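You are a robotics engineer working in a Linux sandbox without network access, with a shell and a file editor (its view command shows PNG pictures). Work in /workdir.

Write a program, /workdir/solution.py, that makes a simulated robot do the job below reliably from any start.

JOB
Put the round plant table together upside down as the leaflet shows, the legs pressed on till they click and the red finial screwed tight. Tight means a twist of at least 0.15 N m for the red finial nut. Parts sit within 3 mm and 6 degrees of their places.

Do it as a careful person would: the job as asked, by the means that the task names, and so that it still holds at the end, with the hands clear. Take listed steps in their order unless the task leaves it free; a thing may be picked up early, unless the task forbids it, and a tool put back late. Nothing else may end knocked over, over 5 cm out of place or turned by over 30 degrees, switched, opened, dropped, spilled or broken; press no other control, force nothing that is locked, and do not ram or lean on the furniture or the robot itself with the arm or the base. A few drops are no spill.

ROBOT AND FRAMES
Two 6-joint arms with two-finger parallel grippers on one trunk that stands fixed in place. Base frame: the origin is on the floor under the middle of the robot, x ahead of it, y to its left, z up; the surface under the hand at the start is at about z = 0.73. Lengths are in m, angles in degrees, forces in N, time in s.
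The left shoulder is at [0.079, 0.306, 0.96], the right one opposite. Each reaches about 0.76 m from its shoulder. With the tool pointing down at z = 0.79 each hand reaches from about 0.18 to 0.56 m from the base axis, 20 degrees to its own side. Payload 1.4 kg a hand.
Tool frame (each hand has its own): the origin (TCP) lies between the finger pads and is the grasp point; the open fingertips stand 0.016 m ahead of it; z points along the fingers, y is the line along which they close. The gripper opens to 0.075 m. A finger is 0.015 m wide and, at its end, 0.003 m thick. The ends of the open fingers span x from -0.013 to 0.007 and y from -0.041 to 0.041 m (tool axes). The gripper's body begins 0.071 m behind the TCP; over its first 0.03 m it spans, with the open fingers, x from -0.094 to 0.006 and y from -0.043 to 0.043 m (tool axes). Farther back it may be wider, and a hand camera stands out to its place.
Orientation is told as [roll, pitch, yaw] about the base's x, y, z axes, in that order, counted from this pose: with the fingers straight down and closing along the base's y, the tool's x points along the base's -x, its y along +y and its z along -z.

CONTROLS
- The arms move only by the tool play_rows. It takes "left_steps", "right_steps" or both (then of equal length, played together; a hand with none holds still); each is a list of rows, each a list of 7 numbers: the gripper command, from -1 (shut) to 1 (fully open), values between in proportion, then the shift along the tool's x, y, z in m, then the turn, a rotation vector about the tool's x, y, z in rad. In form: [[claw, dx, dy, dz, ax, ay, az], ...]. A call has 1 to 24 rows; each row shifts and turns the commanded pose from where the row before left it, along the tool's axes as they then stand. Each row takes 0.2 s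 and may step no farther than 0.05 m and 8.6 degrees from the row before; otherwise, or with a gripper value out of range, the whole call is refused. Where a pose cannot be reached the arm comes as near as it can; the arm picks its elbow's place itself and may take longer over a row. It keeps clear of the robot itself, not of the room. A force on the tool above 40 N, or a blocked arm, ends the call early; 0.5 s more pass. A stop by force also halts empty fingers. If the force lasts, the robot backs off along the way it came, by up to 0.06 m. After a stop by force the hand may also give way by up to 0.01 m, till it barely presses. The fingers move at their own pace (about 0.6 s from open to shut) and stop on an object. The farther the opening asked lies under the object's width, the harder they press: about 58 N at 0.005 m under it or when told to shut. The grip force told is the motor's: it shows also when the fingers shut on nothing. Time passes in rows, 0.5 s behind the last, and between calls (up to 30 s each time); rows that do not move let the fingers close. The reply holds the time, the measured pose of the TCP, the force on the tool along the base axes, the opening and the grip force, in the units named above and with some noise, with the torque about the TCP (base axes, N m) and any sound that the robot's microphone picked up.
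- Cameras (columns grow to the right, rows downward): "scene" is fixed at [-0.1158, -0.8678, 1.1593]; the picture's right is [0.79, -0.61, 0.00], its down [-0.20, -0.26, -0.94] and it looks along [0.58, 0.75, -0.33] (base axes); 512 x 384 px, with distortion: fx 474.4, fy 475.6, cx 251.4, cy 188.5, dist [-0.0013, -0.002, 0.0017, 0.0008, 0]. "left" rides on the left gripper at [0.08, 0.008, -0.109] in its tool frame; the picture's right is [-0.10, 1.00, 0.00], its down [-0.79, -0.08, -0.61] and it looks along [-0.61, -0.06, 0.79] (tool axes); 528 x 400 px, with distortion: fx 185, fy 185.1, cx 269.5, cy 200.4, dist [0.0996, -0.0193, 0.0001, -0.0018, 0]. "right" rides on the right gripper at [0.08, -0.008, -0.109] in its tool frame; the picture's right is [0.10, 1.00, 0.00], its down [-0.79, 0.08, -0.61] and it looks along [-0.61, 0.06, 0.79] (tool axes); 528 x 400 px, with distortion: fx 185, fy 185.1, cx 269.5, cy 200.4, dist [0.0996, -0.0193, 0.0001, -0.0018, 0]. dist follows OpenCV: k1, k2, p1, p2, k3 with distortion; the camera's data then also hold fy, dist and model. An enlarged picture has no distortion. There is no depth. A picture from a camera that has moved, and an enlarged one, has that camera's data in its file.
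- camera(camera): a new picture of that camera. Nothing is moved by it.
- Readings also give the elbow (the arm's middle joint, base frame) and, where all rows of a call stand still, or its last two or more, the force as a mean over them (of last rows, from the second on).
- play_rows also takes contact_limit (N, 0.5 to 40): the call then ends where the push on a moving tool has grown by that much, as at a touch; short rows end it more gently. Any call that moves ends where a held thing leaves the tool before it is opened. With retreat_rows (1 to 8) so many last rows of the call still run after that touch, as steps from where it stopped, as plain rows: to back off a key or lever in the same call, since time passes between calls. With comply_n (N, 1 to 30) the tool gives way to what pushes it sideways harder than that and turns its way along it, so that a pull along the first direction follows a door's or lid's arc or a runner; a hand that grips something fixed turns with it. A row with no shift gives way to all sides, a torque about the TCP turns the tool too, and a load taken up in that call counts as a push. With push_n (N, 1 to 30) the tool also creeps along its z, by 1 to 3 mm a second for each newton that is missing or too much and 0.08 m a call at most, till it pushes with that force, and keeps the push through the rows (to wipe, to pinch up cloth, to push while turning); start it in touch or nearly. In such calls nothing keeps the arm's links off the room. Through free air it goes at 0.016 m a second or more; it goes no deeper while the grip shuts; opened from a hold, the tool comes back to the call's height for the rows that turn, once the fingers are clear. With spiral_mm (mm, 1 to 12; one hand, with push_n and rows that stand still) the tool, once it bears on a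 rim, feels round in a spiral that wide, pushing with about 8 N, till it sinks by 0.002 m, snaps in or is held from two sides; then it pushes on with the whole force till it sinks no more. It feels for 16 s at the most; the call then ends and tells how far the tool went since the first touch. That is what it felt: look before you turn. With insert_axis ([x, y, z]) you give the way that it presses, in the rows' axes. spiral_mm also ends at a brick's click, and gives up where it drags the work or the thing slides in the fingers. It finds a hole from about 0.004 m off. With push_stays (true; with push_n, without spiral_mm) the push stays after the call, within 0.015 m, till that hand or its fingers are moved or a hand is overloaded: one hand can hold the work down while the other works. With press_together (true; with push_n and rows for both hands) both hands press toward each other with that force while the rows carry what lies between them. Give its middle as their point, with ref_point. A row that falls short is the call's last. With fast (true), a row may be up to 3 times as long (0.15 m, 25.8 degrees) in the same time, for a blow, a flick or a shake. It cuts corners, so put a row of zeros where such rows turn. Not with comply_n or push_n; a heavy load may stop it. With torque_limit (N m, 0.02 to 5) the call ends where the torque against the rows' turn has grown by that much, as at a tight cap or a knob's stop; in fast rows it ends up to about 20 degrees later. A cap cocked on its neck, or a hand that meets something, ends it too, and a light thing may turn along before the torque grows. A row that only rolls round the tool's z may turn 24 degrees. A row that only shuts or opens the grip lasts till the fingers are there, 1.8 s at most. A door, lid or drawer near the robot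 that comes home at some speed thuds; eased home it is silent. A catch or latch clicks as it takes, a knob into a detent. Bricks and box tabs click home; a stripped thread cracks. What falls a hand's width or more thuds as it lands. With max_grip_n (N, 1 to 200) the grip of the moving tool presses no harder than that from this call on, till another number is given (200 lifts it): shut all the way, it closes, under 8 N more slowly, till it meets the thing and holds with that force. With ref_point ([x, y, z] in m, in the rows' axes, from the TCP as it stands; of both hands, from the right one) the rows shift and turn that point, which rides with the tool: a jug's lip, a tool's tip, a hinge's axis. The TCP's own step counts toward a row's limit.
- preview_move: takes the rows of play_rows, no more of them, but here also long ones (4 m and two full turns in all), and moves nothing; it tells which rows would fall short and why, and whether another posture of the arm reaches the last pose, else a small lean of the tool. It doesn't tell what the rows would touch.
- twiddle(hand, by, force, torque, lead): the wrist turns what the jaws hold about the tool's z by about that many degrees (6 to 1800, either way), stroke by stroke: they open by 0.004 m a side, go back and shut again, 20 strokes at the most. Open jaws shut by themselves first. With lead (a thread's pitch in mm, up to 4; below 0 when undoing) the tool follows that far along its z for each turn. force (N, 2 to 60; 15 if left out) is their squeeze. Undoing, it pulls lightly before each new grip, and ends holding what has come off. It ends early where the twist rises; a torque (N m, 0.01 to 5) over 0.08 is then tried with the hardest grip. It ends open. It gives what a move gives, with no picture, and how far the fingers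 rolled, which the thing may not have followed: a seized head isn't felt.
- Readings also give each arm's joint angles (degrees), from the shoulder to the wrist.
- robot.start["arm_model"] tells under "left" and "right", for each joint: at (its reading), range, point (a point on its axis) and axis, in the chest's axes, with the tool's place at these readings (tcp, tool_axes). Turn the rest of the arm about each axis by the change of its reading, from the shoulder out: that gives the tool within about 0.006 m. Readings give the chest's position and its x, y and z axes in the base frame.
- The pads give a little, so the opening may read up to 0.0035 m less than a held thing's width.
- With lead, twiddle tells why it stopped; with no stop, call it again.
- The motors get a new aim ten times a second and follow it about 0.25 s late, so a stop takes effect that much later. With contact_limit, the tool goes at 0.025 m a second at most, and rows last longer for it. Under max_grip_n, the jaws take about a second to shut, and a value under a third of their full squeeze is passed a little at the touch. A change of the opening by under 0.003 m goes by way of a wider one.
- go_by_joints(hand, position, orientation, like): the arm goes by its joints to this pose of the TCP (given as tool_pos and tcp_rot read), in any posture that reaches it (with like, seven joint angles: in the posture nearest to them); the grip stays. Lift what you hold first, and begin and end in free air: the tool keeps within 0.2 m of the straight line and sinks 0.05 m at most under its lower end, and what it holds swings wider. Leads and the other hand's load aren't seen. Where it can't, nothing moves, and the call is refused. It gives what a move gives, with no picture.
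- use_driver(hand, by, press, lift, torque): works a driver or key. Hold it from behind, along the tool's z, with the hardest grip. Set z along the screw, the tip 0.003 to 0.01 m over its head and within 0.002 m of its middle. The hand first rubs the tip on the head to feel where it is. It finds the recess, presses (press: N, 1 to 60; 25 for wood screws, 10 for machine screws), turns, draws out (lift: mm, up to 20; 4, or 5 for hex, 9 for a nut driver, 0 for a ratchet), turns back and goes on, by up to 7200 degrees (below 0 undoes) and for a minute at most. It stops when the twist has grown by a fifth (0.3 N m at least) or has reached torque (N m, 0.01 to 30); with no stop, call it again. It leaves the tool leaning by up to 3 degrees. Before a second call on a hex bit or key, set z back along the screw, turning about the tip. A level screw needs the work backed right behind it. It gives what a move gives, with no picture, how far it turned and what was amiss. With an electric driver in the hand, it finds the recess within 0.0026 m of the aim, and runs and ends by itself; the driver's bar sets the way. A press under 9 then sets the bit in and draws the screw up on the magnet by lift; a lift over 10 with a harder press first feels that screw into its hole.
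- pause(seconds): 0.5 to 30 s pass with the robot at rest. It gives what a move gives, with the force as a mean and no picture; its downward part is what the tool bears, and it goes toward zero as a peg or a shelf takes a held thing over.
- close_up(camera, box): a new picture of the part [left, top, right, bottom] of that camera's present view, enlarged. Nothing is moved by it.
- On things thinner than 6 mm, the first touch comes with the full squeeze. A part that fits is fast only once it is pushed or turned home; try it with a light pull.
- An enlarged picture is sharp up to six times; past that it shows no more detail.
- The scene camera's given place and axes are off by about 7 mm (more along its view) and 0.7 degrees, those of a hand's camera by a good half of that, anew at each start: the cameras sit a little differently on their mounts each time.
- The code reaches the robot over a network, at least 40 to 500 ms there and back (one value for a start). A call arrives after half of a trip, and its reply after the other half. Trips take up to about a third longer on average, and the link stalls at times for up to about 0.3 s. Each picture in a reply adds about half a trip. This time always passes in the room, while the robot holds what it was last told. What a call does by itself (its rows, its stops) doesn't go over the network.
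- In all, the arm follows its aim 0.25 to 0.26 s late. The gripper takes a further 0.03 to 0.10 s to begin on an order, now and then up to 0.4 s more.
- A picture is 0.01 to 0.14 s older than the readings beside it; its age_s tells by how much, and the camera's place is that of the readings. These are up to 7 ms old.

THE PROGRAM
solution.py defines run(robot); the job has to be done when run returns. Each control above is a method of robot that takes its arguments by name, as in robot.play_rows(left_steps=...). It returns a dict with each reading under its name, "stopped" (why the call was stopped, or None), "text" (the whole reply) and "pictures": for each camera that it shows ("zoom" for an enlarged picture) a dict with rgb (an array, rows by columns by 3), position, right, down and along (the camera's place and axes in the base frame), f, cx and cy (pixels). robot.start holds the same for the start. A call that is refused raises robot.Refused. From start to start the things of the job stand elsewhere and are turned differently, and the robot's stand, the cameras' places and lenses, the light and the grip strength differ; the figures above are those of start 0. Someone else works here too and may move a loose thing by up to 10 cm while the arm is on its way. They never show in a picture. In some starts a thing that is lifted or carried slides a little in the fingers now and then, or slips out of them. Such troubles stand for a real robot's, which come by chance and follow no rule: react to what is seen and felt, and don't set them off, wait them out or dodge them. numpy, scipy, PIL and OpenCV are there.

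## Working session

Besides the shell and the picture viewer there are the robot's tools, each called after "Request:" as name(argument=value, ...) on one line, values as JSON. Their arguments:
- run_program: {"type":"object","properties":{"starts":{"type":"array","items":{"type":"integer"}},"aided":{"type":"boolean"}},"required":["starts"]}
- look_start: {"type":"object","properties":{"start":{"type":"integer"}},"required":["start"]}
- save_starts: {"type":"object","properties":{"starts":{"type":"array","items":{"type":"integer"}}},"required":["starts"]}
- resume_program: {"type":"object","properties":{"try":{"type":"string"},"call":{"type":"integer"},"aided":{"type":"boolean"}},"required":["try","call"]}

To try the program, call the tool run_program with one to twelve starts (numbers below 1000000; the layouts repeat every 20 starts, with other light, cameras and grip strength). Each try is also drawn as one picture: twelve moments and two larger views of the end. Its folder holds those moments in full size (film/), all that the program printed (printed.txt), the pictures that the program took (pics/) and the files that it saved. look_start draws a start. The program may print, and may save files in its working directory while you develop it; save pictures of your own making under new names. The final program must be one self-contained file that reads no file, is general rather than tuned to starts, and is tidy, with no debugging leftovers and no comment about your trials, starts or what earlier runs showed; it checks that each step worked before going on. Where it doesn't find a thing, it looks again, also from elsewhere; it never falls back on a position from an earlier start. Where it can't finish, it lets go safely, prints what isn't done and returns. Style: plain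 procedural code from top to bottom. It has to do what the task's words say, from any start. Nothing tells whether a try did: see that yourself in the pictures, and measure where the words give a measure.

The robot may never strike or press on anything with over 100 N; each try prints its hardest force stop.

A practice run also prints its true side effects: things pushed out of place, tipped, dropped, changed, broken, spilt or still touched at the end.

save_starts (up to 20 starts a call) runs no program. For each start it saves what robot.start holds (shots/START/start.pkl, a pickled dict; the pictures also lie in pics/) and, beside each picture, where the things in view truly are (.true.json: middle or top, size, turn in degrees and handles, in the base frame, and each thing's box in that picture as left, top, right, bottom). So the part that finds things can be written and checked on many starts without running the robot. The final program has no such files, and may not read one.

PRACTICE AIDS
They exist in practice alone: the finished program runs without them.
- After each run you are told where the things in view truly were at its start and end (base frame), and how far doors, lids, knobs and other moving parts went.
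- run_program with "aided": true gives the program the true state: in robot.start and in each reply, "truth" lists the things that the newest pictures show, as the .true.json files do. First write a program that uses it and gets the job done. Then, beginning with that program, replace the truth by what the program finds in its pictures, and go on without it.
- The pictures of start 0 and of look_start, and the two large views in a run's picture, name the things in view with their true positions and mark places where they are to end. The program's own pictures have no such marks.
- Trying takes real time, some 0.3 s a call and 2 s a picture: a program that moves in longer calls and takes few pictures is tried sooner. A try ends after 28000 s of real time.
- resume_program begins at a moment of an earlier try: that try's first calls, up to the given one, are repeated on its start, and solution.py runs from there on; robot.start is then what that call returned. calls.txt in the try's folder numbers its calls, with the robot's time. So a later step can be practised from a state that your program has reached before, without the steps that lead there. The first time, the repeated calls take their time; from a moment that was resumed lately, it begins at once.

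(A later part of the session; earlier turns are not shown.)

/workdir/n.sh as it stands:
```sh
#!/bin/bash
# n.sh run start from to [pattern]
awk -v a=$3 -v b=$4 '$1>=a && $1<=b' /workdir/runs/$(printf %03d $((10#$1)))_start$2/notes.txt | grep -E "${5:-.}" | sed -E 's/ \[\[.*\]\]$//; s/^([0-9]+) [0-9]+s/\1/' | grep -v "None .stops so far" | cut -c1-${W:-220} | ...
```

Request:
run_program(starts=[118,103,120,121,122,127,128,131,133,134], aided=true)

```text
start 118: the program ran to its end; ended at 621 s after 412 calls; force stops 0; side effects: none; picture: runs/027_start118/film.png
truly, at the start (base frame, m): walnut apron rail middle [0.574, -0.234, 0.75], turned 121.0 degrees; walnut bun foot middle [0.315, 0.303, 0.749], turned -40.0 degrees; walnut apron rail middle [0.42, -0.463, 0.754], turned 90.0 degrees; walnut bun foot middle [0.58, 0.099, 0.74], turned -23.0 degrees; walnut apron rail middle [0.431, -0.346, 0.754], turned 110.0 degrees; walnut bun foot middle [0.332, 0.232, 0.749], turned -105.0 degrees; walnut apron rail middle [0.487, -0.364, 0.754], turned 83.0 degrees; walnut bun foot middle [0.582, -0.069, 0.74], turned 32.0 degrees; stretcher with the stud middle [0.548, -0.436, 0.748], turned -77.0 degrees; stretcher with the middle hole middle [0.305, -0.355, 0.753], turned -90.0 degrees; turned table leg middle [0.49, 0.265, 0.817], turned -90.0 degrees; turned table leg middle [0.49, 0.203, 0.817], turned -90.0 degrees; turned table leg middle [0.49, 0.141, 0.817], turned -90.0 degrees; turned table leg middle [0.49, 0.079, 0.817], turned -90.0 degrees; red finial nut middle [0.443, 0.089, 0.748], turned -161.0 degrees; round plant table top middle [0.405, -0.09, 0.755], turned -90.0 degrees
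truly, at the end (base frame, m): walnut apron rail middle [0.344, -0.092, 0.77], turned 90.0 degrees; walnut bun foot middle [0.315, 0.303, 0.749], turned -40.0 degrees; walnut apron rail middle [0.403, -0.031, 0.77], turned -179.0 degrees; walnut bun foot middle [0.58, 0.099, 0.74], turned -23.0 degrees; walnut apron rail middle [0.463, -0.091, 0.77], turned -89.0 degrees; walnut bun foot middle [0.332, 0.232, 0.749], turned -105.0 degrees; walnut apron rail middle [0.405, -0.151, 0.77], turned 0.0 degrees; stretcher with the stud middle [0.374, -0.138, 0.784], turned -90.0 degrees; stretcher with the middle hole middle [0.305, -0.355, 0.753], turned -90.0 degrees; turned table leg middle [0.464, -0.15, 0.833], turned -74.0 degrees; turned table leg middle [0.344, -0.152, 0.833], turned -89.0 degrees; turned table leg middle [0.463, -0.03, 0.833], turned -61.0 degrees; turned table leg middle [0.343, -0.032, 0.833], turned -89.0 degrees; red finial nut middle [0.443, 0.089, 0.748], turned -161.0 degrees
(drop rail)
Setback: the rail slipped out of the fingers
(drop rail)
Setback: the rail slipped out of the fingers
(drop lower)
Setback: the lower slipped out of the fingers
Setback: the lower is not seen where it was
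Setback: the lower is not seen where it was
Setback: the lower is not seen where it was
Setback: the lower is not seen where it was
Setback: the lower is not seen where it was
Setback: the lower is not seen where it was
Not done: lower, upper, nut, tightening, foot, foot, foot, foot
calls 412 pics 134 real 1276 cpu 166 MB 242

start 103: the program ran to its end; ended at 1173 s after 634 calls; force stops 0; side effects: none; picture: runs/027_start103/film.png
truly, at the start (base frame, m): walnut apron rail middle [0.579, -0.245, 0.745], turned -90.0 degrees; walnut bun foot middle [0.564, 0.217, 0.744], turned 25.0 degrees; walnut apron rail middle [0.529, -0.516, 0.736], turned 16.0 degrees; walnut bun foot middle [0.536, 0.161, 0.749], turned 0.0 degrees; walnut apron rail middle [0.576, -0.425, 0.736], turned -93.0 degrees; walnut bun foot middle [0.313, 0.076, 0.749], turned 53.0 degrees; walnut apron rail middle [0.363, -0.247, 0.754], turned 10.0 degrees; walnut bun foot middle [0.443, 0.203, 0.749], turned -171.0 degrees; stretcher with the stud middle [0.206, -0.263, 0.739], turned 88.0 degrees; stretcher with the middle hole middle [0.353, -0.396, 0.746], turned -124.0 degrees; turned table leg middle [0.49, 0.265, 0.817], turned -90.0 degrees; turned table leg middle [0.49, 0.203, 0.817], turned -90.0 degrees; turned table leg middle [0.49, 0.141, 0.817], turned -90.0 degrees; turned table leg middle [0.49, 0.079, 0.817], turned -90.0 degrees; red finial nut middle [0.352, 0.368, 0.739], turned 99.0 degrees; round plant table top middle [0.405, -0.09, 0.755], turned -90.0 degrees
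truly, at the end (base frame, m): walnut apron rail middle [0.404, -0.15, 0.77], turned 0.0 degrees; walnut bun foot middle [0.344, -0.03, 0.912], turned -34.0 degrees; walnut apron rail middle [0.404, -0.03, 0.77], turned 0.0 degrees; walnut bun foot middle [0.465, -0.03, 0.912], turned -120.0 degrees; walnut apron rail middle [0.345, -0.09, 0.77], turned 90.0 degrees; walnut bun foot middle [0.464, -0.15, 0.912], turned -127.0 degrees; walnut apron rail middle [0.464, -0.09, 0.77], turned 90.0 degrees; walnut bun foot middle [0.344, -0.15, 0.912], turned -171.0 degrees; stretcher with the stud middle [0.405, -0.09, 0.9], turned 45.0 degrees; stretcher with the middle hole middle [0.405, -0.09, 0.896], turned -45.0 degrees; turned table leg middle [0.464, -0.15, 0.833], turned -120.0 degrees; turned table leg middle [0.344, -0.15, 0.833], turned -75.0 degrees; turned table leg middle [0.464, -0.03, 0.833], turned -59.0 degrees; turned table leg middle [0.344, -0.03, 0.833], turned -90.0 degrees; red finial nut middle [0.405, -0.09, 0.911], turned 32.0 degrees; yellow cloth middle [0.56, 0.429, 0.746], its own corners [[0.547, 0.525, 0.731], [0.475, 0.428, 0.731], [0.547, 0.339, 0.738], [0.656, 0.505, 0.732]], 30% lying open
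(drop rail)
Setback: the rail slipped out of the fingers
Setback: the fingers do not get down to the nut
(drop nut)
Setback: the nut slipped out of the fingers
The table is put together.
calls 634 pics 160 real 2161 cpu 140 MB 233

start 120: the program ran to its end; ended at 1034 s after 661 calls; force stops 0; side effects: none; picture: runs/027_start120/film.png
truly, at the start (base frame, m): walnut apron rail middle [0.58, -0.478, 0.751], turned 172.0 degrees; walnut apron rail middle [0.548, -0.317, 0.754], turned 30.0 degrees; walnut bun foot middle [0.46, 0.361, 0.74], turned 6.0 degrees; walnut apron rail middle [0.443, -0.358, 0.754], turned 175.0 degrees; walnut bun foot middle [0.423, 0.18, 0.749], turned 14.0 degrees; walnut apron rail middle [0.578, -0.417, 0.751], turned 21.0 degrees; walnut bun foot middle [0.594, 0.216, 0.74], turned 19.0 degrees; stretcher with the stud middle [0.37, -0.355, 0.756], turned -90.0 degrees; stretcher with the middle hole middle [0.305, -0.355, 0.753], turned -90.0 degrees; turned table leg middle [0.49, 0.265, 0.817], turned -90.0 degrees; turned table leg middle [0.49, 0.203, 0.817], turned -90.0 degrees; turned table leg middle [0.49, 0.141, 0.817], turned -90.0 degrees; turned table leg middle [0.49, 0.079, 0.817], turned -90.0 degrees; red finial nut middle [0.259, 0.264, 0.748], turned -81.0 degrees; yellow cloth middle [0.56, 0.429, 0.746], its own corners [[0.547, 0.525, 0.731], [0.475, 0.428, 0.731], [0.547, 0.339, 0.738], [0.656, 0.505, 0.732]], 30% lying open
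truly, at the end (base frame, m): walnut apron rail middle [0.403, -0.148, 0.77], turned 180.0 degrees; walnut apron rail middle [0.404, -0.028, 0.77], turned 0.0 degrees; walnut bun foot middle [0.463, -0.029, 0.912], turned 35.0 degrees; walnut apron rail middle [0.463, -0.089, 0.77], turned -91.0 degrees; walnut bun foot middle [0.343, -0.148, 0.912], turned 85.0 degrees; walnut apron rail middle [0.343, -0.089, 0.77], turned 90.0 degrees; walnut bun foot middle [0.343, -0.028, 0.912], turned 19.0 degrees; stretcher with the stud middle [0.403, -0.089, 0.9], turned 45.0 degrees; stretcher with the middle hole middle [0.403, -0.089, 0.896], turned 135.0 degrees; turned table leg middle [0.463, -0.148, 0.833], turned -91.0 degrees; turned table leg middle [0.343, -0.148, 0.833], turned 135.0 degrees; turned table leg middle [0.463, -0.028, 0.833], turned 150.0 degrees; turned table leg middle [0.343, -0.028, 0.833], turned -93.0 degrees; red finial nut middle [0.403, -0.089, 0.911], turned 160.0 degrees
Setback: the fingers do not get down to the rail
(drop rail)
Setback: the rail slipped out of the fingers
(drop rail)
Setback: the rail slipped out of the fingers
(drop upper)
Setback: the upper slipped out of the fingers
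(drop upper)
Setback: the upper slipped out of the fingers
(drop nut)
Setback: the nut slipped out of the fingers
(drop foot)
Setback: the foot slipped out of the fingers
The table is put together.
calls 661 pics 180 real 2110 cpu 154 MB 268

start 121: the program ran to its end; ended at 1323 s after 754 calls; force stops 0; side effects: none; picture: runs/027_start121/film.png
truly, at the start (base frame, m): walnut apron rail middle [0.351, -0.31, 0.754], turned -79.0 degrees; walnut bun foot middle [0.31, 0.12, 0.749], turned -29.0 degrees; walnut apron rail middle [0.416, -0.232, 0.754], turned -179.0 degrees; walnut bun foot middle [0.593, 0.262, 0.74], turned -18.0 degrees; walnut apron rail middle [0.212, -0.33, 0.745], turned -142.0 degrees; walnut bun foot middle [0.199, 0.0, 0.74], turned 145.0 degrees; walnut apron rail middle [0.548, -0.519, 0.745], turned 53.0 degrees; walnut bun foot middle [0.241, 0.127, 0.74], turned -46.0 degrees; stretcher with the stud middle [0.397, -0.401, 0.752], turned -89.0 degrees; stretcher with the middle hole middle [0.574, -0.276, 0.736], turned 94.0 degrees; turned table leg middle [0.49, 0.265, 0.817], turned -90.0 degrees; turned table leg middle [0.49, 0.203, 0.817], turned -90.0 degrees; turned table leg middle [0.49, 0.141, 0.817], turned -90.0 degrees; turned table leg middle [0.49, 0.079, 0.817], turned -90.0 degrees; red finial nut middle [0.33, 0.271, 0.748], turned 28.0 degrees; round plant table top middle [0.405, -0.09, 0.755], turned -90.0 degrees
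truly, at the end (base frame, m): walnut apron rail middle [0.404, -0.03, 0.77], turned 180.0 degrees; walnut bun foot middle [0.345, -0.15, 0.912], turned 30.0 degrees; walnut apron rail middle [0.405, -0.15, 0.77], turned -180.0 degrees; walnut bun foot middle [0.345, -0.03, 0.912], turned -54.0 degrees; walnut apron rail middle [0.464, -0.09, 0.77], turned 90.0 degrees; walnut bun foot middle [0.465, -0.03, 0.912], turned 178.0 degrees; walnut apron rail middle [0.344, -0.09, 0.77], turned -90.0 degrees; walnut bun foot middle [0.464, -0.15, 0.912], turned -122.0 degrees; stretcher with the stud middle [0.404, -0.09, 0.9], turned 45.0 degrees; stretcher with the middle hole middle [0.405, -0.09, 0.896], turned -45.0 degrees; turned table leg middle [0.345, -0.03, 0.833], turned -86.0 degrees; turned table leg middle [0.465, -0.03, 0.833], turned 132.0 degrees; turned table leg middle [0.465, -0.15, 0.833], turned -120.0 degrees; turned table leg middle [0.345, -0.15, 0.833], turned -105.0 degrees; red finial nut middle [0.404, -0.09, 0.911], turned 62.0 degrees
(drop rail)
Setback: the rail slipped out of the fingers
(drop leg)
Setback: the leg slipped out of the fingers
(drop leg)
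Setback: the leg slipped out of the fingers
Setback: no grip leads the leg to its place
(drop lower)
Setback: the lower slipped out of the fingers
(drop upper)
Setback: the upper slipped out of the fingers
(drop foot)
Setback: the foot slipped out of the fingers
The table is put together.
calls 754 pics 218 real 2422 cpu 221 MB 257

start 122: the program ran to its end; ended at 1157 s after 689 calls; force stops 0; side effects: none; picture: runs/027_start122/film.png
truly, at the start (base frame, m): walnut apron rail middle [0.415, -0.531, 0.736], turned -23.0 degrees; walnut bun foot middle [0.297, 0.374, 0.74], turned 74.0 degrees; walnut apron rail middle [0.396, -0.407, 0.754], turned 90.0 degrees; walnut bun foot middle [0.572, 0.289, 0.74], turned 46.0 degrees; walnut apron rail middle [0.256, -0.187, 0.754], turned 95.0 degrees; walnut bun foot middle [0.213, -0.106, 0.74], turned 38.0 degrees; walnut apron rail middle [0.452, -0.354, 0.754], turned 125.0 degrees; walnut bun foot middle [0.569, 0.109, 0.743], turned -67.0 degrees; stretcher with the stud middle [0.48, -0.263, 0.752], turned -4.0 degrees; stretcher with the middle hole middle [0.306, -0.318, 0.745], turned -179.0 degrees; turned table leg middle [0.49, 0.265, 0.817], turned -90.0 degrees; turned table leg middle [0.49, 0.203, 0.817], turned -90.0 degrees; turned table leg middle [0.49, 0.141, 0.817], turned -90.0 degrees; turned table leg middle [0.49, 0.079, 0.817], turned -90.0 degrees; red finial nut middle [0.566, 0.054, 0.743], turned -174.0 degrees; round plant table top middle [0.405, -0.09, 0.755], turned -90.0 degrees
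truly, at the end (base frame, m): walnut apron rail middle [0.344, -0.091, 0.77], turned -91.0 degrees; walnut bun foot middle [0.464, -0.151, 0.912], turned 73.0 degrees; walnut apron rail middle [0.405, -0.03, 0.77], turned -1.0 degrees; walnut bun foot middle [0.344, -0.15, 0.912], turned -44.0 degrees; walnut apron rail middle [0.464, -0.091, 0.77], turned 90.0 degrees; walnut bun foot middle [0.465, -0.031, 0.912], turned -97.0 degrees; walnut apron rail middle [0.404, -0.151, 0.77], turned 180.0 degrees; walnut bun foot middle [0.344, -0.03, 0.912], turned 126.0 degrees; stretcher with the stud middle [0.404, -0.091, 0.9], turned 44.0 degrees; stretcher with the middle hole middle [0.404, -0.091, 0.896], turned -45.0 degrees; turned table leg middle [0.464, -0.031, 0.833], turned -87.0 degrees; turned table leg middle [0.464, -0.151, 0.833], turned -90.0 degrees; turned table leg middle [0.344, -0.15, 0.833], turned -75.0 degrees; turned table leg middle [0.344, -0.03, 0.833], turned -90.0 degrees; red finial nut middle [0.404, -0.091, 0.911], turned 179.0 degrees
(drop rail)
Setback: the rail slipped out of the fingers
(drop leg)
Setback: the leg slipped out of the fingers
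(drop lower)
Setback: the lower slipped out of the fingers
(drop upper)
Setback: the upper slipped out of the fingers
(drop foot)
Setback: the foot slipped out of the fingers
The table is put together.
calls 689 pics 193 real 2151 cpu 217 MB 272

start 127: the program ran to its end; ended at 976 s after 641 calls; force stops 0; side effects: none; picture: runs/027_start127/film.png
truly, at the start (base frame, m): walnut apron rail middle [0.22, 0.208, 0.75], turned 20.0 degrees; walnut bun foot middle [0.216, 0.482, 0.74], turned 172.0 degrees; walnut apron rail middle [0.444, -0.047, 0.753], turned 127.0 degrees; walnut bun foot middle [0.573, 0.531, 0.74], turned 18.0 degrees; walnut apron rail middle [0.458, 0.197, 0.754], turned 164.0 degrees; walnut bun foot middle [0.223, 0.388, 0.74], turned 37.0 degrees; walnut apron rail middle [0.686, -0.001, 0.745], turned 126.0 degrees; walnut bun foot middle [0.572, 0.364, 0.74], turned 18.0 degrees; stretcher with the stud middle [0.37, 0.095, 0.756], turned -90.0 degrees; stretcher with the middle hole middle [0.305, 0.095, 0.753], turned -90.0 degrees; turned table leg middle [0.49, 0.715, 0.817], turned -90.0 degrees; turned table leg middle [0.49, 0.653, 0.817], turned -90.0 degrees; turned table leg middle [0.49, 0.591, 0.817], turned -90.0 degrees; turned table leg middle [0.49, 0.529, 0.817], turned -90.0 degrees; red finial nut middle [0.277, 0.62, 0.748], turned -27.0 degrees; round plant table top middle [0.405, 0.36, 0.755], turned -90.0 degrees
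truly, at the end (base frame, m): walnut apron rail middle [0.461, 0.359, 0.77], turned 90.0 degrees; walnut bun foot middle [0.461, 0.299, 0.912], turned -8.0 degrees; walnut apron rail middle [0.341, 0.36, 0.77], turned -91.0 degrees; walnut bun foot middle [0.341, 0.3, 0.912], turned 19.0 degrees; walnut apron rail middle [0.402, 0.419, 0.77], turned 180.0 degrees; walnut bun foot middle [0.462, 0.419, 0.912], turned -113.0 degrees; walnut apron rail middle [0.401, 0.3, 0.77], turned 180.0 degrees; walnut bun foot middle [0.342, 0.42, 0.912], turned -30.0 degrees; stretcher with the stud middle [0.401, 0.36, 0.9], turned 44.0 degrees; stretcher with the middle hole middle [0.402, 0.36, 0.896], turned -46.0 degrees; turned table leg middle [0.341, 0.3, 0.833], turned -91.0 degrees; turned table leg middle [0.342, 0.42, 0.833], turned -90.0 degrees; turned table leg middle [0.461, 0.299, 0.833], turned -90.0 degrees; turned table leg middle [0.462, 0.419, 0.833], turned 161.0 degrees; red finial nut middle [0.401, 0.36, 0.911], turned -97.0 degrees; round plant table top middle [0.401, 0.36, 0.755], turned -90.0 degrees
(drop rail)
Setback: the rail slipped out of the fingers
(drop leg)
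Setback: the leg slipped out of the fingers
(drop lower)
Setback: the lower slipped out of the fingers
(drop lower)
Setback: the lower slipped out of the fingers
(drop upper)
Setback: the upper slipped out of the fingers
(drop upper)
Setback: the upper slipped out of the fingers
(drop foot)
Setback: the foot slipped out of the fingers
The table is put together.
calls 641 pics 182 real 1918 cpu 135 MB 262

start 128: the program ran to its end; ended at 1157 s after 676 calls; force stops 0; side effects: none; picture: runs/027_start128/film.png
truly, at the start (base frame, m): walnut apron rail middle [0.567, -0.496, 0.752], turned 123.0 degrees; walnut bun foot middle [0.366, 0.287, 0.749], turned -121.0 degrees; walnut apron rail middle [0.339, -0.407, 0.754], turned 90.0 degrees; walnut bun foot middle [0.361, 0.392, 0.74], turned 60.0 degrees; walnut apron rail middle [0.574, -0.367, 0.751], turned -11.0 degrees; walnut bun foot middle [0.259, 0.162, 0.749], turned -79.0 degrees; walnut apron rail middle [0.551, -0.332, 0.754], turned -180.0 degrees; walnut bun foot middle [0.334, 0.073, 0.749], turned 98.0 degrees; stretcher with the stud middle [0.37, -0.355, 0.756], turned -90.0 degrees; stretcher with the middle hole middle [0.305, -0.355, 0.753], turned -90.0 degrees; turned table leg middle [0.49, 0.265, 0.817], turned -90.0 degrees; turned table leg middle [0.49, 0.203, 0.817], turned -90.0 degrees; turned table leg middle [0.49, 0.141, 0.817], turned -90.0 degrees; turned table leg middle [0.49, 0.079, 0.817], turned -90.0 degrees; red finial nut middle [0.6, 0.221, 0.739], turned -141.0 degrees; yellow cloth middle [0.56, 0.429, 0.746], its own corners [[0.547, 0.525, 0.731], [0.475, 0.428, 0.731], [0.547, 0.339, 0.738], [0.656, 0.505, 0.732]], 30% lying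 open
truly, at the end (base frame, m): walnut apron rail middle [0.345, -0.091, 0.77], turned -89.0 degrees; walnut bun foot middle [0.346, -0.151, 0.912], turned -92.0 degrees; walnut apron rail middle [0.465, -0.091, 0.77], turned -90.0 degrees; walnut bun foot middle [0.465, -0.03, 0.912], turned 16.0 degrees; walnut apron rail middle [0.406, -0.151, 0.77], turned 0.0 degrees; walnut bun foot middle [0.465, -0.15, 0.912], turned -139.0 degrees; walnut apron rail middle [0.405, -0.03, 0.77], turned -180.0 degrees; walnut bun foot middle [0.345, -0.031, 0.912], turned 128.0 degrees; stretcher with the stud middle [0.406, -0.09, 0.9], turned 45.0 degrees; stretcher with the middle hole middle [0.405, -0.09, 0.896], turned 135.0 degrees; turned table leg middle [0.465, -0.15, 0.833], turned -75.0 degrees; turned table leg middle [0.345, -0.031, 0.833], turned -95.0 degrees; turned table leg middle [0.345, -0.151, 0.833], turned -76.0 degrees; turned table leg middle [0.465, -0.03, 0.833], turned 165.0 degrees; red finial nut middle [0.406, -0.09, 0.911], turned 118.0 degrees
(drop leg)
Setback: the leg slipped out of the fingers
(drop leg)
Setback: the leg slipped out of the fingers
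(drop upper)
Setback: the upper slipped out of the fingers
Setback: the upper slipped out of the fingers
(drop foot)
Setback: the foot slipped out of the fingers
Setback: the foot is not seen where it was
The table is put together.
calls 676 pics 171 real 2306 cpu 122 MB 261

start 131: the program ran to its end; ended at 1091 s after 631 calls; force stops 0; side effects: none; picture: runs/027_start131/film.png
truly, at the start (base frame, m): walnut apron rail middle [0.211, -0.339, 0.745], turned -98.0 degrees; walnut bun foot middle [0.394, 0.224, 0.749], turned -53.0 degrees; walnut apron rail middle [0.485, -0.448, 0.754], turned 87.0 degrees; walnut bun foot middle [0.475, 0.336, 0.74], turned 177.0 degrees; walnut apron rail middle [0.552, -0.328, 0.754], turned 175.0 degrees; walnut bun foot middle [0.58, 0.007, 0.74], turned -62.0 degrees; walnut apron rail middle [0.573, -0.466, 0.751], turned 175.0 degrees; walnut bun foot middle [0.276, 0.247, 0.749], turned -47.0 degrees; stretcher with the stud middle [0.37, -0.355, 0.756], turned -90.0 degrees; stretcher with the middle hole middle [0.305, -0.355, 0.753], turned -90.0 degrees; turned table leg middle [0.49, 0.265, 0.817], turned -90.0 degrees; turned table leg middle [0.49, 0.203, 0.817], turned -90.0 degrees; turned table leg middle [0.49, 0.141, 0.817], turned -90.0 degrees; turned table leg middle [0.49, 0.079, 0.817], turned -90.0 degrees; red finial nut middle [0.584, -0.04, 0.739], turned 179.0 degrees; round plant table top middle [0.405, -0.09, 0.755], turned -90.0 degrees
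truly, at the end (base frame, m): walnut apron rail middle [0.465, -0.092, 0.77], turned -89.0 degrees; walnut bun foot middle [0.346, -0.153, 0.912], turned -155.0 degrees; walnut apron rail middle [0.405, -0.032, 0.77], turned -179.0 degrees; walnut bun foot middle [0.464, -0.032, 0.912], turned 178.0 degrees; walnut apron rail middle [0.406, -0.152, 0.77], turned -179.0 degrees; walnut bun foot middle [0.345, -0.032, 0.912], turned -78.0 degrees; walnut apron rail middle [0.345, -0.093, 0.77], turned -89.0 degrees; walnut bun foot middle [0.466, -0.151, 0.912], turned 169.0 degrees; stretcher with the stud middle [0.406, -0.092, 0.9], turned 45.0 degrees; stretcher with the middle hole middle [0.405, -0.092, 0.896], turned -45.0 degrees; turned table leg middle [0.466, -0.151, 0.833], turned 63.0 degrees; turned table leg middle [0.346, -0.152, 0.833], turned -74.0 degrees; turned table leg middle [0.465, -0.031, 0.833], turned -90.0 degrees; turned table leg middle [0.345, -0.032, 0.833], turned -90.0 degrees; red finial nut middle [0.406, -0.092, 0.911], turned -161.0 degrees
Setback: out of the left arm's reach
(drop leg)
Setback: the leg slipped out of the fingers
(drop upper)
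Setback: the upper slipped out of the fingers
(drop foot)
Setback: the foot slipped out of the fingers
(drop foot)
Setback: the foot slipped out of the fingers
The table is put together.
calls 631 pics 163 real 2159 cpu 124 MB 287

start 133: the program ran to its end; ended at 938 s after 660 calls; force stops 2, the hardest at 45 N; side effects: none; picture: runs/027_start133/film.png
truly, at the start (base frame, m): walnut apron rail middle [0.58, -0.214, 0.745], turned 81.0 degrees; walnut bun foot middle [0.548, 0.161, 0.749], turned -36.0 degrees; walnut apron rail middle [0.588, -0.427, 0.75], turned -19.0 degrees; walnut bun foot middle [0.572, 0.106, 0.74], turned 104.0 degrees; walnut apron rail middle [0.45, -0.295, 0.754], turned -90.0 degrees; walnut bun foot middle [0.275, 0.131, 0.749], turned 93.0 degrees; walnut apron rail middle [0.214, -0.343, 0.75], turned 27.0 degrees; walnut bun foot middle [0.412, -0.247, 0.749], turned -180.0 degrees; stretcher with the stud middle [0.39, -0.377, 0.753], turned -77.0 degrees; stretcher with the middle hole middle [0.315, -0.341, 0.753], turned -95.0 degrees; turned table leg middle [0.49, 0.265, 0.817], turned -90.0 degrees; turned table leg middle [0.49, 0.203, 0.817], turned -90.0 degrees; turned table leg middle [0.49, 0.141, 0.817], turned -90.0 degrees; turned table leg middle [0.49, 0.079, 0.817], turned -90.0 degrees; red finial nut middle [0.543, 0.221, 0.748], turned -124.0 degrees; round plant table top middle [0.405, -0.09, 0.755], turned -90.0 degrees
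truly, at the end (base frame, m): walnut apron rail middle [0.354, -0.037, 0.778], turned 136.0 degrees; walnut apron rail middle [0.353, 0.047, 0.778], turned 46.0 degrees; walnut apron rail middle [0.438, 0.049, 0.778], turned 136.0 degrees; walnut bun foot middle [0.278, 0.134, 0.749], turned 93.0 degrees; walnut bun foot middle [0.428, -0.217, 0.749], turned -161.0 degrees; stretcher with the stud middle [0.396, 0.006, 0.908], turned 1.0 degrees; stretcher with the middle hole middle [0.403, -0.349, 0.745], turned -179.0 degrees; turned table leg middle [0.311, 0.004, 0.841], turned -137.0 degrees; turned table leg middle [0.394, 0.09, 0.841], turned -134.0 degrees; red finial nut middle [0.546, 0.224, 0.748], turned -124.0 degrees
(drop rail)
Setback: the rail slipped out of the fingers
(drop leg)
Setback: the leg slipped out of the fingers
(drop lower)
Setback: the lower slipped out of the fingers
(drop lower)
Setback: the lower slipped out of the fingers
(drop upper)
Setback: the upper slipped out of the fingers
Setback: the upper gets no nearer to its place
Setback: out of the right arm's reach
Setback: the right arm was stopped in row 15 (right hand): the force on the tool passed its limit at 45 N (the readings are from after the stop); the commanded pose is now the measured one
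Setback: the right arm was stopped in row 7 (right hand): the force on the tool passed its limit at 40 N (the readings are from after the stop); the commanded pose is now the measured one
Setback: no grip leads the upper to its place
Setback: the upper does not go on
Not done: upper, nut, tightening, foot, foot, foot, foot
calls 660 pics 210 real 2029 cpu 251 MB 311

start 134: the program ran to its end; ended at 1686 s after 1049 calls; force stops 0; side effects: none; picture: runs/027_start134/film.png
truly, at the start (base frame, m): walnut apron rail middle [0.588, -0.108, 0.736], turned -83.0 degrees; walnut bun foot middle [0.293, 0.091, 0.749], turned 0.0 degrees; walnut apron rail middle [0.249, -0.341, 0.753], turned 128.0 degrees; walnut bun foot middle [0.481, 0.376, 0.74], turned 171.0 degrees; walnut apron rail middle [0.583, 0.021, 0.736], turned 77.0 degrees; walnut bun foot middle [0.353, 0.198, 0.749], turned -91.0 degrees; walnut apron rail middle [0.579, -0.495, 0.736], turned -98.0 degrees; walnut bun foot middle [0.377, 0.095, 0.749], turned -117.0 degrees; stretcher with the stud middle [0.348, -0.337, 0.753], turned 91.0 degrees; stretcher with the middle hole middle [0.22, -0.101, 0.736], turned 79.0 degrees; turned table leg middle [0.49, 0.265, 0.817], turned -90.0 degrees; turned table leg middle [0.49, 0.203, 0.817], turned -90.0 degrees; turned table leg middle [0.49, 0.141, 0.817], turned -90.0 degrees; turned table leg middle [0.49, 0.079, 0.817], turned -90.0 degrees; red finial nut middle [0.279, 0.282, 0.748], turned -139.0 degrees; round plant table top middle [0.405, -0.09, 0.755], turned -90.0 degrees
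truly, at the end (base frame, m): walnut apron rail middle [0.41, -0.03, 0.77], turned 174.0 degrees; walnut bun foot middle [0.469, -0.036, 0.912], turned -111.0 degrees; walnut apron rail middle [0.463, -0.096, 0.77], turned 84.0 degrees; walnut bun foot middle [0.35, -0.024, 0.912], turned -165.0 degrees; walnut apron rail middle [0.397, -0.15, 0.77], turned 174.0 degrees; walnut bun foot middle [0.456, -0.155, 0.912], turned -37.0 degrees; walnut apron rail middle [0.344, -0.084, 0.77], turned -96.0 degrees; walnut bun foot middle [0.337, -0.144, 0.912], turned 130.0 degrees; stretcher with the stud middle [0.403, -0.09, 0.9], turned -141.0 degrees; stretcher with the middle hole middle [0.403, -0.09, 0.896], turned 129.0 degrees; turned table leg middle [0.35, -0.024, 0.833], turned 63.0 degrees; turned table leg middle [0.457, -0.156, 0.833], turned -95.0 degrees; turned table leg middle [0.337, -0.143, 0.833], turned -81.0 degrees; turned table leg middle [0.469, -0.036, 0.833], turned -66.0 degrees; red finial nut middle [0.403, -0.09, 0.911], turned -111.0 degrees
Setback: the rail does not go on
Setback: the fingers missed the rail
(drop rail)
Setback: the rail slipped out of the fingers
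(drop rail)
Setback: the rail slipped out of the fingers
Setback: the rail is not seen where it was
Setback: the rail does not go on
Setback: no grip leads the rail to its place
(drop leg)
Setback: the leg slipped out of the fingers
(drop leg)
Setback: the leg slipped out of the fingers
(drop lower)
Setback: the lower slipped out of the fingers
(drop foot)
Setback: the foot slipped out of the fingers
The table is put together.
calls 1049 pics 243 real 3504 cpu 255 MB 293
```

```bash
cd /workdir; W=150 H=70 ./n.sh 027 133 340 600 '=====|plan|examine|closed|SETBACK|forget|SABOT'
```

```text
343 examine lower <437.3 -290.9 744.9 yaw 159.1 tilt 0.1> -> lower <437.7 -290.9 744.3 yaw 159.1 tilt 0.7> True 0.895 231 0.929 0 1 2 [2.18 1.34 1.58 
344 examine foot <425.4 -222.3 739.6 yaw -1.1 tilt 2.3> -> foot <425.3 -222.5 738.5 yaw 0.5 tilt 0.8> True 0.887 47.9 0.913 0 1 0 [1.24 0.625]
344 ===== lower <437.7 -290.9 744.3 yaw 159.1 tilt 0.7>
344 plan lower 2.02 2
347 examine lower <437.7 -290.9 744.3 yaw 159.1 tilt 0.7> -> lower <438.1 -291.4 744.2 yaw 159.0 tilt 0.6> True 0.884 218 0.896 0 1 2 [2.14 1.35 1.57 
351 closed 22.9 52.1 [-0.4 0.1 -0.9|0.03 -0.08 0.52]
353 plan lower 1.01 1
368 ===== upper <315.2 -343.2 747.0 yaw 85.2 tilt 0.6>
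368 plan upper 2.27 10
371 examine upper <315.2 -343.2 747.0 yaw 85.2 tilt 0.6> -> upper <314.9 -343.3 747.4 yaw 85.2 tilt 0.6> True 0.912 156 0.977 0 0.964 2 [1.77 1.61]
377 closed 22.9 52 [-0.5 -0.9 -0.1|1.71 0.64 0.16]
379 plan upper 1.04 1
380 SABOTAGE upper <440.7 -311.9 871.3 yaw 93.5 tilt 17.9>
382 forget upper <314.9 -343.3 747.4 yaw 85.2 tilt 0.6> True
382 SETBACK the upper slipped out of the fingers
386 examine upper <457.2 -310.6 743.7 yaw 89.7 tilt 26.3> -> upper <457.4 -310.8 743.7 yaw 90.0 tilt 29.1> True 0.8 137 0.934 0.00654 0.987 3 [1.85 1.
386 ===== upper <457.4 -310.8 743.7 yaw 90.0 tilt 29.1>
386 plan upper 3.6 36
389 examine upper <457.4 -310.8 743.7 yaw 90.0 tilt 29.1> -> upper <455.7 -310.4 744.0 yaw 90.1 tilt 19.2> True 0.849 179 0.894 0 1 3 [1.91 1.91 1.9 1
389 plan upper 2.62 20
392 examine upper <455.7 -310.4 744.0 yaw 90.1 tilt 19.2> -> upper <457.4 -310.6 744.9 yaw 89.8 tilt 30.5> True 0.826 180 0.922 0 1 3 [1.88 1.88 1.6 1
392 plan upper 3.11 30
395 examine upper <457.4 -310.6 744.9 yaw 89.8 tilt 30.5> -> upper <456.0 -310.5 743.5 yaw 90.1 tilt 21.0> True 0.846 168 0.896 0 1 3 [1.91 1.91 1.91 
395 plan upper 2.73 19
398 examine upper <456.0 -310.5 743.5 yaw 90.1 tilt 21.0> -> upper <457.5 -310.6 744.8 yaw 89.8 tilt 30.6> True 0.834 179 0.917 0 1 3 [1.87 1.87 1.73 
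398 plan upper 3.21 30
401 examine upper <457.5 -310.6 744.8 yaw 89.8 tilt 30.6> -> upper <455.9 -310.4 743.8 yaw 90.2 tilt 21.3> True 0.852 163 0.89 0 1 3 [1.91 1.91 1.91 1
401 plan upper 2.69 18
404 examine upper <455.9 -310.4 743.8 yaw 90.2 tilt 21.3> -> upper <457.6 -310.5 744.7 yaw 89.8 tilt 31.7> True 0.829 182 0.926 0 1 3 [1.87 1.87 1.89 
404 plan upper 3.49 34
407 examine upper <457.6 -310.5 744.7 yaw 89.8 tilt 31.7> -> upper <456.7 -310.5 742.5 yaw 90.5 tilt 21.9> True 0.856 148 0.863 0 1 3 [1.91 1.91 1.92 
407 plan upper 2.83 17
410 examine upper <456.7 -310.5 742.5 yaw 90.5 tilt 21.9> -> upper <457.7 -310.6 744.5 yaw 89.8 tilt 31.8> True 0.842 181 0.927 0 1 3 [1.88 1.88 1.8 1
410 plan upper 3.64 38
413 examine upper <457.7 -310.6 744.5 yaw 89.8 tilt 31.8> -> upper <456.6 -310.4 742.9 yaw 90.4 tilt 22.3> True 0.85 150 0.852 0 1 3 [1.91 1.91 1.91 1
413 plan upper 2.83 19
416 examine upper <456.6 -310.4 742.9 yaw 90.4 tilt 22.3> -> upper <457.6 -310.5 744.7 yaw 89.9 tilt 31.9> True 0.842 181 0.914 0 1 3 [1.88 1.88 1.81 
416 plan upper 3.48 36
419 examine upper <457.6 -310.5 744.7 yaw 89.9 tilt 31.9> -> upper <456.9 -311.0 742.4 yaw 90.8 tilt 22.4> True 0.899 153 0.905 0 1 3 [1.98 1.91]
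419 plan upper 2.97 19
422 examine upper <456.9 -311.0 742.4 yaw 90.8 tilt 22.4> -> upper <457.5 -310.6 744.9 yaw 90.0 tilt 31.4> True 0.841 182 0.928 0 1 3 [1.88 1.88 1.88 
422 plan upper 3.49 38
425 examine upper <457.5 -310.6 744.9 yaw 90.0 tilt 31.4> -> upper <456.4 -310.5 743.1 yaw 90.3 tilt 22.1> True 0.847 147 0.863 0 1 3 [1.91 1.91 1.9 1
425 plan upper 2.83 21
428 examine upper <456.4 -310.5 743.1 yaw 90.3 tilt 22.1> -> upper <457.6 -310.5 744.7 yaw 89.9 tilt 31.7> True 0.84 183 0.92 0 1 3 [1.88 1.88 1.81 1.
428 SETBACK the upper gets no nearer to its place
428 ===== upper <457.6 -310.5 744.7 yaw 89.9 tilt 31.7>
428 plan upper 3.5 33
431 examine upper <457.6 -310.5 744.7 yaw 89.9 tilt 31.7> -> upper <456.6 -310.5 742.8 yaw 90.4 tilt 22.2> True 0.853 150 0.885 0 1 3 [1.92 1.92 1.92 
431 plan upper 2.83 19
434 examine upper <456.6 -310.5 742.8 yaw 90.4 tilt 22.2> -> upper <457.5 -310.5 744.9 yaw 89.9 tilt 31.6> True 0.836 180 0.921 0 1 3 [1.88 1.88 1.81 
434 plan upper 3.47 38
437 examine upper <457.5 -310.5 744.9 yaw 89.9 tilt 31.6> -> upper <456.1 -310.3 743.5 yaw 90.4 tilt 22.3> True 0.852 168 0.882 0 1 3 [1.91 1.91 1.91 
437 plan upper 2.85 24
440 examine upper <456.1 -310.3 743.5 yaw 90.4 tilt 22.3> -> upper <457.7 -310.2 744.3 yaw 90.0 tilt 31.6> True 0.836 195 0.905 0 1 3 [1.88 1.88 1.68 
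440 plan upper 3.63 34
443 examine upper <457.7 -310.2 744.3 yaw 90.0 tilt 31.6> -> upper <456.3 -310.5 743.1 yaw 90.2 tilt 21.7> True 0.849 149 0.871 0 1 3 [1.92 1.92 1.91 
443 plan upper 2.85 23
446 examine upper <456.3 -310.5 743.1 yaw 90.2 tilt 21.7> -> upper <457.6 -310.2 744.3 yaw 90.0 tilt 31.2> True 0.827 193 0.925 0 1 3 [1.9 1.9 1.9 1.9
446 plan upper 3.63 37
449 examine upper <457.6 -310.2 744.3 yaw 90.0 tilt 31.2> -> upper <456.1 -310.5 743.6 yaw 90.1 tilt 21.7> True 0.843 146 0.871 0 1 3 [1.9 1.9 1.91 1.
449 plan upper 2.76 21
452 examine upper <456.1 -310.5 743.6 yaw 90.1 tilt 21.7> -> upper <457.7 -310.5 744.4 yaw 89.9 tilt 31.7> True 0.836 183 0.927 0 1 3 [1.88 1.88 1.7 1
452 plan upper 3.63 38
455 examine upper <457.7 -310.5 744.4 yaw 89.9 tilt 31.7> -> upper <456.0 -310.4 743.5 yaw 90.1 tilt 21.5> True 0.845 149 0.889 0 1 3 [1.92 1.92 1.91 
455 plan upper 2.76 22
458 examine upper <456.0 -310.4 743.5 yaw 90.1 tilt 21.5> -> upper <457.7 -310.5 744.4 yaw 89.9 tilt 31.5> True 0.842 184 0.918 0 1 3 [1.88 1.88 1.9 1
458 plan upper 3.63 39
461 examine upper <457.7 -310.5 744.4 yaw 89.9 tilt 31.5> -> upper <456.1 -310.5 743.5 yaw 90.1 tilt 21.3> True 0.856 151 0.873 0 1 3 [1.91 1.91 1.92 
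461 plan upper 2.73 18
```

View /workdir/runs/027_start133/film.png

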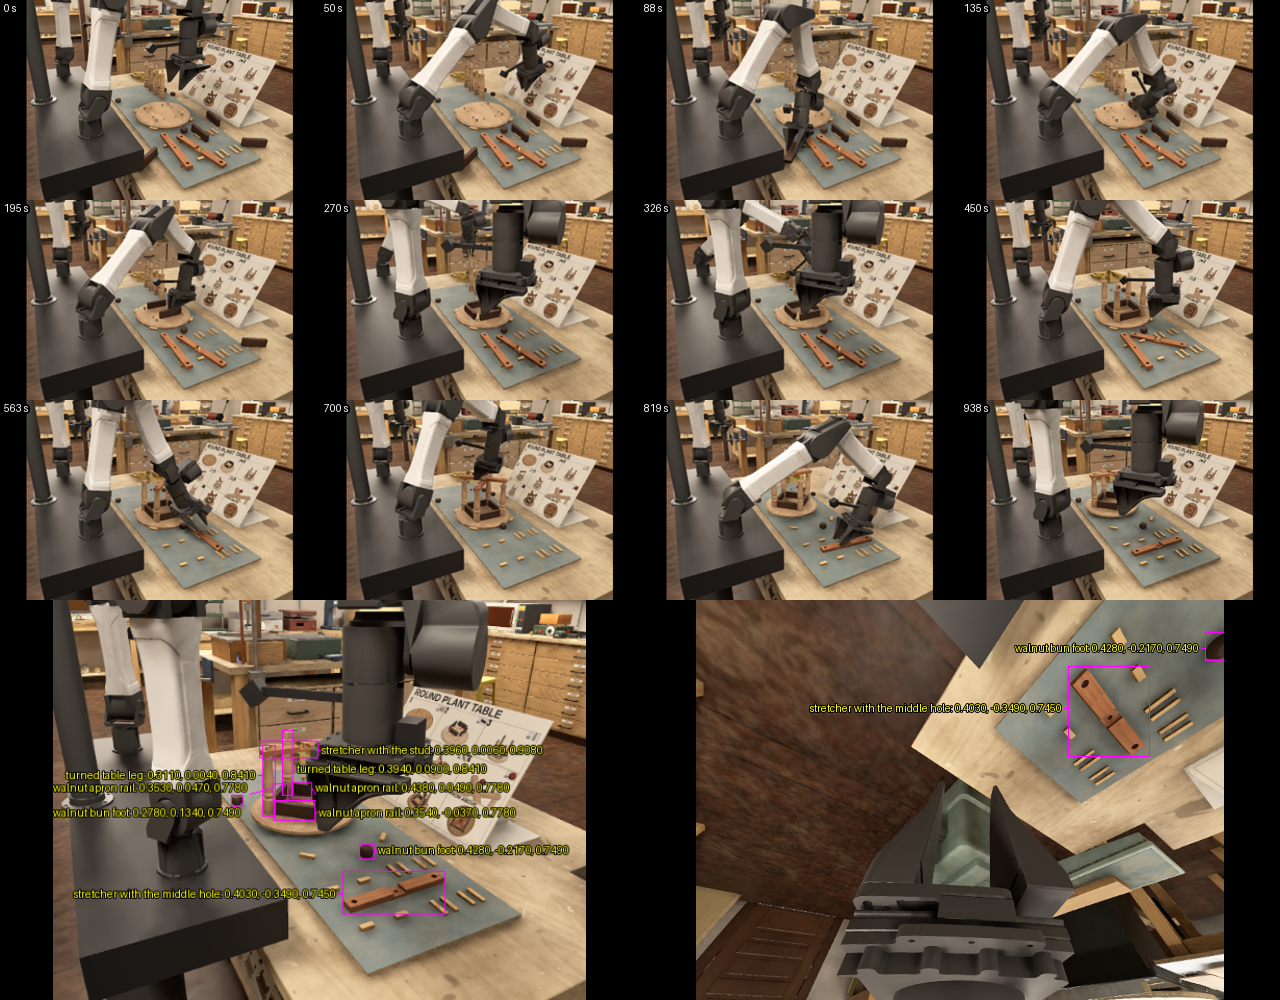

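```bash
cd /workdir && W=170 H=75 ./n.sh 027 133 462 560 '=====|plan|examine|closed|SETBACK|forget|grip|press|final|top|locate|confirm' | head -75
```

```text
463 locate right [-0.2 -0.2 -0.3|0.00 0.01 0.04] 0.904 212 0.246
464 locate right [0.1 -0.1 0.1|0.03 -0.04 -0.02] 0.892 250 0.12
464 examine upper <456.1 -310.5 743.5 yaw 90.1 tilt 21.3> -> upper <457.0 -311.0 742.6 yaw 90.2 tilt 24.0> True 0.812 140 0.937 0 1 3 [1.89 1.89 1.9 1.82 1.89 1.84 1.85 0
471 closed 24.1 52.2 [1.0 -1.2 1.4|1.71 0.60 0.54]
473 grip [0.2 1.2 0.3|9.01 5.11 2.32] 0.802 [1.09 1.16 1.05 1.12 1.05 0.924] 132 24.1
473 grip purchase 45 False
473 plan upper 1.15 1
476 locate right [-0.7 0.2 -0.1|0.01 -0.05 -0.00] 0.883 444 0.267
476 top [0.0 0.0 0.0|0.00 0.00 0.04] [-0.3 0.6 9.0|0.00 0.00 0.26] 0.857 199
478 locate right [-0.2 0.2 0.2|-0.05 0.01 0.03] 0.868 548 0.167
478 top [-0.0 0.0 -0.0|0.00 0.00 -0.05] [-0.3 0.6 9.0|0.00 0.00 0.21] 0.846 335
478 grip [-0.1 0.1 0.1|-0.04 -0.09 -0.02] 0.804 [1.25 1.24 1.25 1.25 1.24 1.25] 155 24.1
481 press 15 (-0.0 -0.0 -1.0) [(-0.6 0.6 9.3) (-0.3 0.9 8.3)] (-2.0 -1.5 -0.6)
482 press 0 (-0.0 -0.0 -5.0) [(0.1 -0.7 0.8) (0.2 -0.6 1.5)] (-1.0 -0.1 8.5)
483 press 0 (-0.0 0.0 -7.0) [(0.3 0.0 1.5) (-0.0 -0.3 0.2)] (2.5 0.5 10.6)
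484 press 0 (-0.0 0.0 -10.0) [(0.6 -0.0 0.8) (0.2 -0.4 -0.3)] (0.6 -0.4 12.5)
486 locate right [0.1 -0.3 0.1|0.08 0.07 -0.06] 0.867 572 0.203
486 top [-0.0 0.0 0.0|0.00 0.00 -0.02] [-0.4 0.6 9.0|0.00 0.00 0.19] 0.85 407
486 grip [0.6 -0.2 -2.7|-0.49 -2.54 0.08] 0.777 [0.991 0.975 0.977 0.971 0.993 0.995] 134 23.7
486 final upper [(1.0 0.6 3.5) (-0.6 -0.9 8.4)]
487 press 0 (-0.0 -0.0 -5.0) [(-0.5 -0.4 4.8) (-0.5 -0.5 4.8)] (-0.3 0.7 8.3)
488 press 0 (-0.0 0.0 -7.0) [(0.4 -0.5 4.0) (-0.1 -1.0 4.2)] (-1.6 -1.1 9.2)
489 press 0 (-0.0 0.0 -10.0) [(-1.1 -0.0 3.3) (-0.8 0.3 2.6)] (-0.9 -0.9 12.5)
491 locate right [0.4 -0.7 0.1|0.07 -0.01 -0.05] 0.869 561 0.166
491 top [-0.0 0.1 0.0|0.00 0.00 -0.01] [-0.4 0.7 9.0|0.00 0.00 0.18] 0.852 385
491 grip [0.8 -0.4 -2.0|-2.71 -4.70 -0.23] 0.784 [0.961 1.03 1.05 1.04 1.03 0.954] 116 23.7
491 final upper [(0.6 0.9 3.5) (-2.1 -1.2 15.1)]
493 locate right [0.3 0.6 0.1|0.08 -0.21 -0.00] 0.883 518 0.228
493 top [-0.0 0.0 -0.0|0.00 0.00 -0.01] [-0.4 0.7 9.0|0.00 0.00 0.18] 0.865 287
493 grip [-0.4 0.2 1.9|0.16 1.25 -0.30] 0.851 [1.3 1.3 1.3 1.3 1.3 1.3] 136 23.7
499 press 15 (-0.0 -0.0 -1.0) [(0.1 -0.6 9.4) (0.1 -0.6 9.5)] (0.3 -0.1 1.1)
500 press 0 (-0.0 -0.0 -5.0) [(-0.2 0.9 4.3) (-0.3 0.8 3.5)] (1.4 -0.9 9.4)
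501 press 0 (-0.0 0.0 -7.0) [(-0.4 0.4 3.7) (-0.1 0.7 3.2)] (-0.7 -0.9 10.0)
502 press 0 (-0.0 0.0 -10.0) [(-0.2 0.5 3.2) (-0.2 0.5 2.8)] (1.4 -1.3 14.3)
504 locate right [-0.3 -0.9 0.1|0.01 0.14 -0.11] 0.877 539 0.21
504 top [-0.0 0.1 0.0|0.00 0.00 -0.01] [-0.4 0.8 9.0|0.00 0.00 0.17] 0.859 348
504 grip [0.9 -1.0 -4.7|0.04 -4.07 0.68] 0.812 [0.954 0.978 0.979 1.01 0.998 0.99] 111 23.3
504 final upper [(-0.0 -0.6 6.8) (-2.7 -2.8 16.9)]
505 press 0 (-0.0 -0.0 -5.0) [(-0.5 -0.8 9.9) (-1.4 -1.6 9.1)] (0.4 -1.2 10.9)
506 press 0 (-0.0 0.0 -7.0) [(-0.6 -1.2 8.8) (-1.2 -1.7 8.4)] (-1.4 -2.0 11.9)
507 press 0 (-0.0 0.0 -10.0) [(-0.8 -1.2 8.4) (-1.3 -1.8 7.9)] (2.4 -0.6 17.7)
509 locate right [0.5 -0.9 -0.1|0.05 0.00 -0.08] 0.866 508 0.177
509 top [-0.0 0.1 0.0|0.00 0.00 0.01] [-0.4 0.9 9.0|0.00 0.00 0.17] 0.837 309
509 grip [-0.0 0.1 0.8|-0.18 -2.75 -0.17] 0.835 [1.02 1.09 1.03 1.09 1.05 1.02] 96.8 23.3
509 final upper [(-0.4 -0.5 8.1) (-2.0 -2.0 14.2)]
511 locate right [-0.1 1.1 -0.2|0.05 -0.20 0.13] 0.877 489 0.195
511 top [0.0 -0.0 -0.0|0.00 0.00 -0.04] [-0.4 0.9 9.0|0.00 0.00 0.13] 0.85 270
511 grip [-0.0 0.3 1.0|1.71 0.32 0.10] 0.839 [1.16 1.17 1.17 1.06 1.16 1.21] 89.8 23.3
516 press 15 (-0.0 -0.0 -1.0) [(-0.6 0.2 10.7) (-1.1 -0.2 9.8)] (-1.2 -0.1 1.0)
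517 press 0 (-0.0 -0.0 -5.0) [(-1.3 0.3 7.5) (-1.1 0.4 6.7)] (2.6 -0.6 11.8)
518 press 0 (-0.0 0.0 -7.0) [(-1.2 0.5 7.4) (-1.3 0.4 6.3)] (0.5 -1.8 13.4)
519 press 0 (-0.0 0.0 -10.0) [(-1.5 0.3 6.9) (-1.7 0.2 6.0)] (1.3 -1.3 15.2)
521 locate right [0.6 -1.4 0.5|0.12 0.02 -0.20] 0.871 484 0.22
521 top [-0.0 0.1 -0.0|0.00 0.00 0.01] [-0.4 1.0 9.0|0.00 0.00 0.15] 0.848 299
521 grip [0.5 -0.3 -1.1|-2.30 -3.59 -0.70] 0.831 [1.02 1.01 1.02 1.01 1.01 0.851] 93.9 22.9
521 final upper [(-0.1 -0.3 8.1) (-2.8 -2.6 16.1)]
522 press 0 (-0.0 -0.0 -5.0) [(-0.1 -0.3 10.2) (-1.3 -1.5 10.1)] (0.9 -0.5 11.5)
523 press 0 (-0.0 0.0 -7.0) [(-0.7 -0.9 8.8) (-1.2 -1.5 8.9)] (1.9 -0.4 14.3)
524 press 0 (-0.0 0.0 -10.0) [(-0.8 -0.9 8.0) (-1.2 -1.3 7.7)] (-2.6 -2.5 14.8)
526 locate right [-0.0 -0.6 -0.2|0.04 0.04 -0.09] 0.877 467 0.2
526 top [-0.0 0.1 -0.0|0.00 0.00 -0.00] [-0.4 1.0 9.0|0.00 0.00 0.14] 0.854 284
526 grip [2.7 -1.2 -7.5|-2.22 -7.29 -0.20] 0.786 [0.908 0.884 0.899 0.883 0.933 0.839] 111 22.9
526 final upper [(0.5 -2.4 11.8) (-4.9 -6.1 30.8)]
531 locate right [0.7 -0.9 -0.2|-0.03 -0.05 -0.21] 0.894 452 0.237
531 top [-0.0 0.1 0.0|0.00 0.00 0.09] [-0.5 1.1 9.0|0.00 0.00 0.24] 0.884 243
531 grip [-0.5 0.9 4.1|-1.11 -0.31 -1.01] 0.813 [0.997 0.913 0.962 0.956 0.798 0.968] 106 22.9
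539 press 15 (-0.0 -0.0 -1.0) [(-1.3 -3.0 21.2) (-1.2 -3.0 22.1)] (-1.5 -3.2 4.6)
540 press 17 (0.0 0.0 -1.0) [(0.8 -1.7 20.1) (-0.7 -3.2 20.9)] (-3.2 -2.7 2.3)
540 SETBACK out of the right arm's reach
540 ===== upper <457.0 -311.0 742.6 yaw 90.2 tilt 24.0>
541 TEXT play_rows stopped in row 15 (right hand): the force on the tool passed its limit at 45 N (the readings are from after the stop); the commanded pose is now the me
543 SETBACK the right arm was stopped in row 15 (right hand): the force on the tool passed its limit at 45 N (the readings are from after the stop); the commanded pose is
543 ===== upper <457.0 -311.0 742.6 yaw 90.2 tilt 24.0>
544 TEXT play_rows stopped in row 7 (right hand): the force on the tool passed its limit at 40 N (the readings are from after the stop); the commanded pose is now the mea
546 SETBACK the right arm was stopped in row 7 (right hand): the force on the tool passed its limit at 40 N (the readings are from after the stop); the commanded pose is 
```

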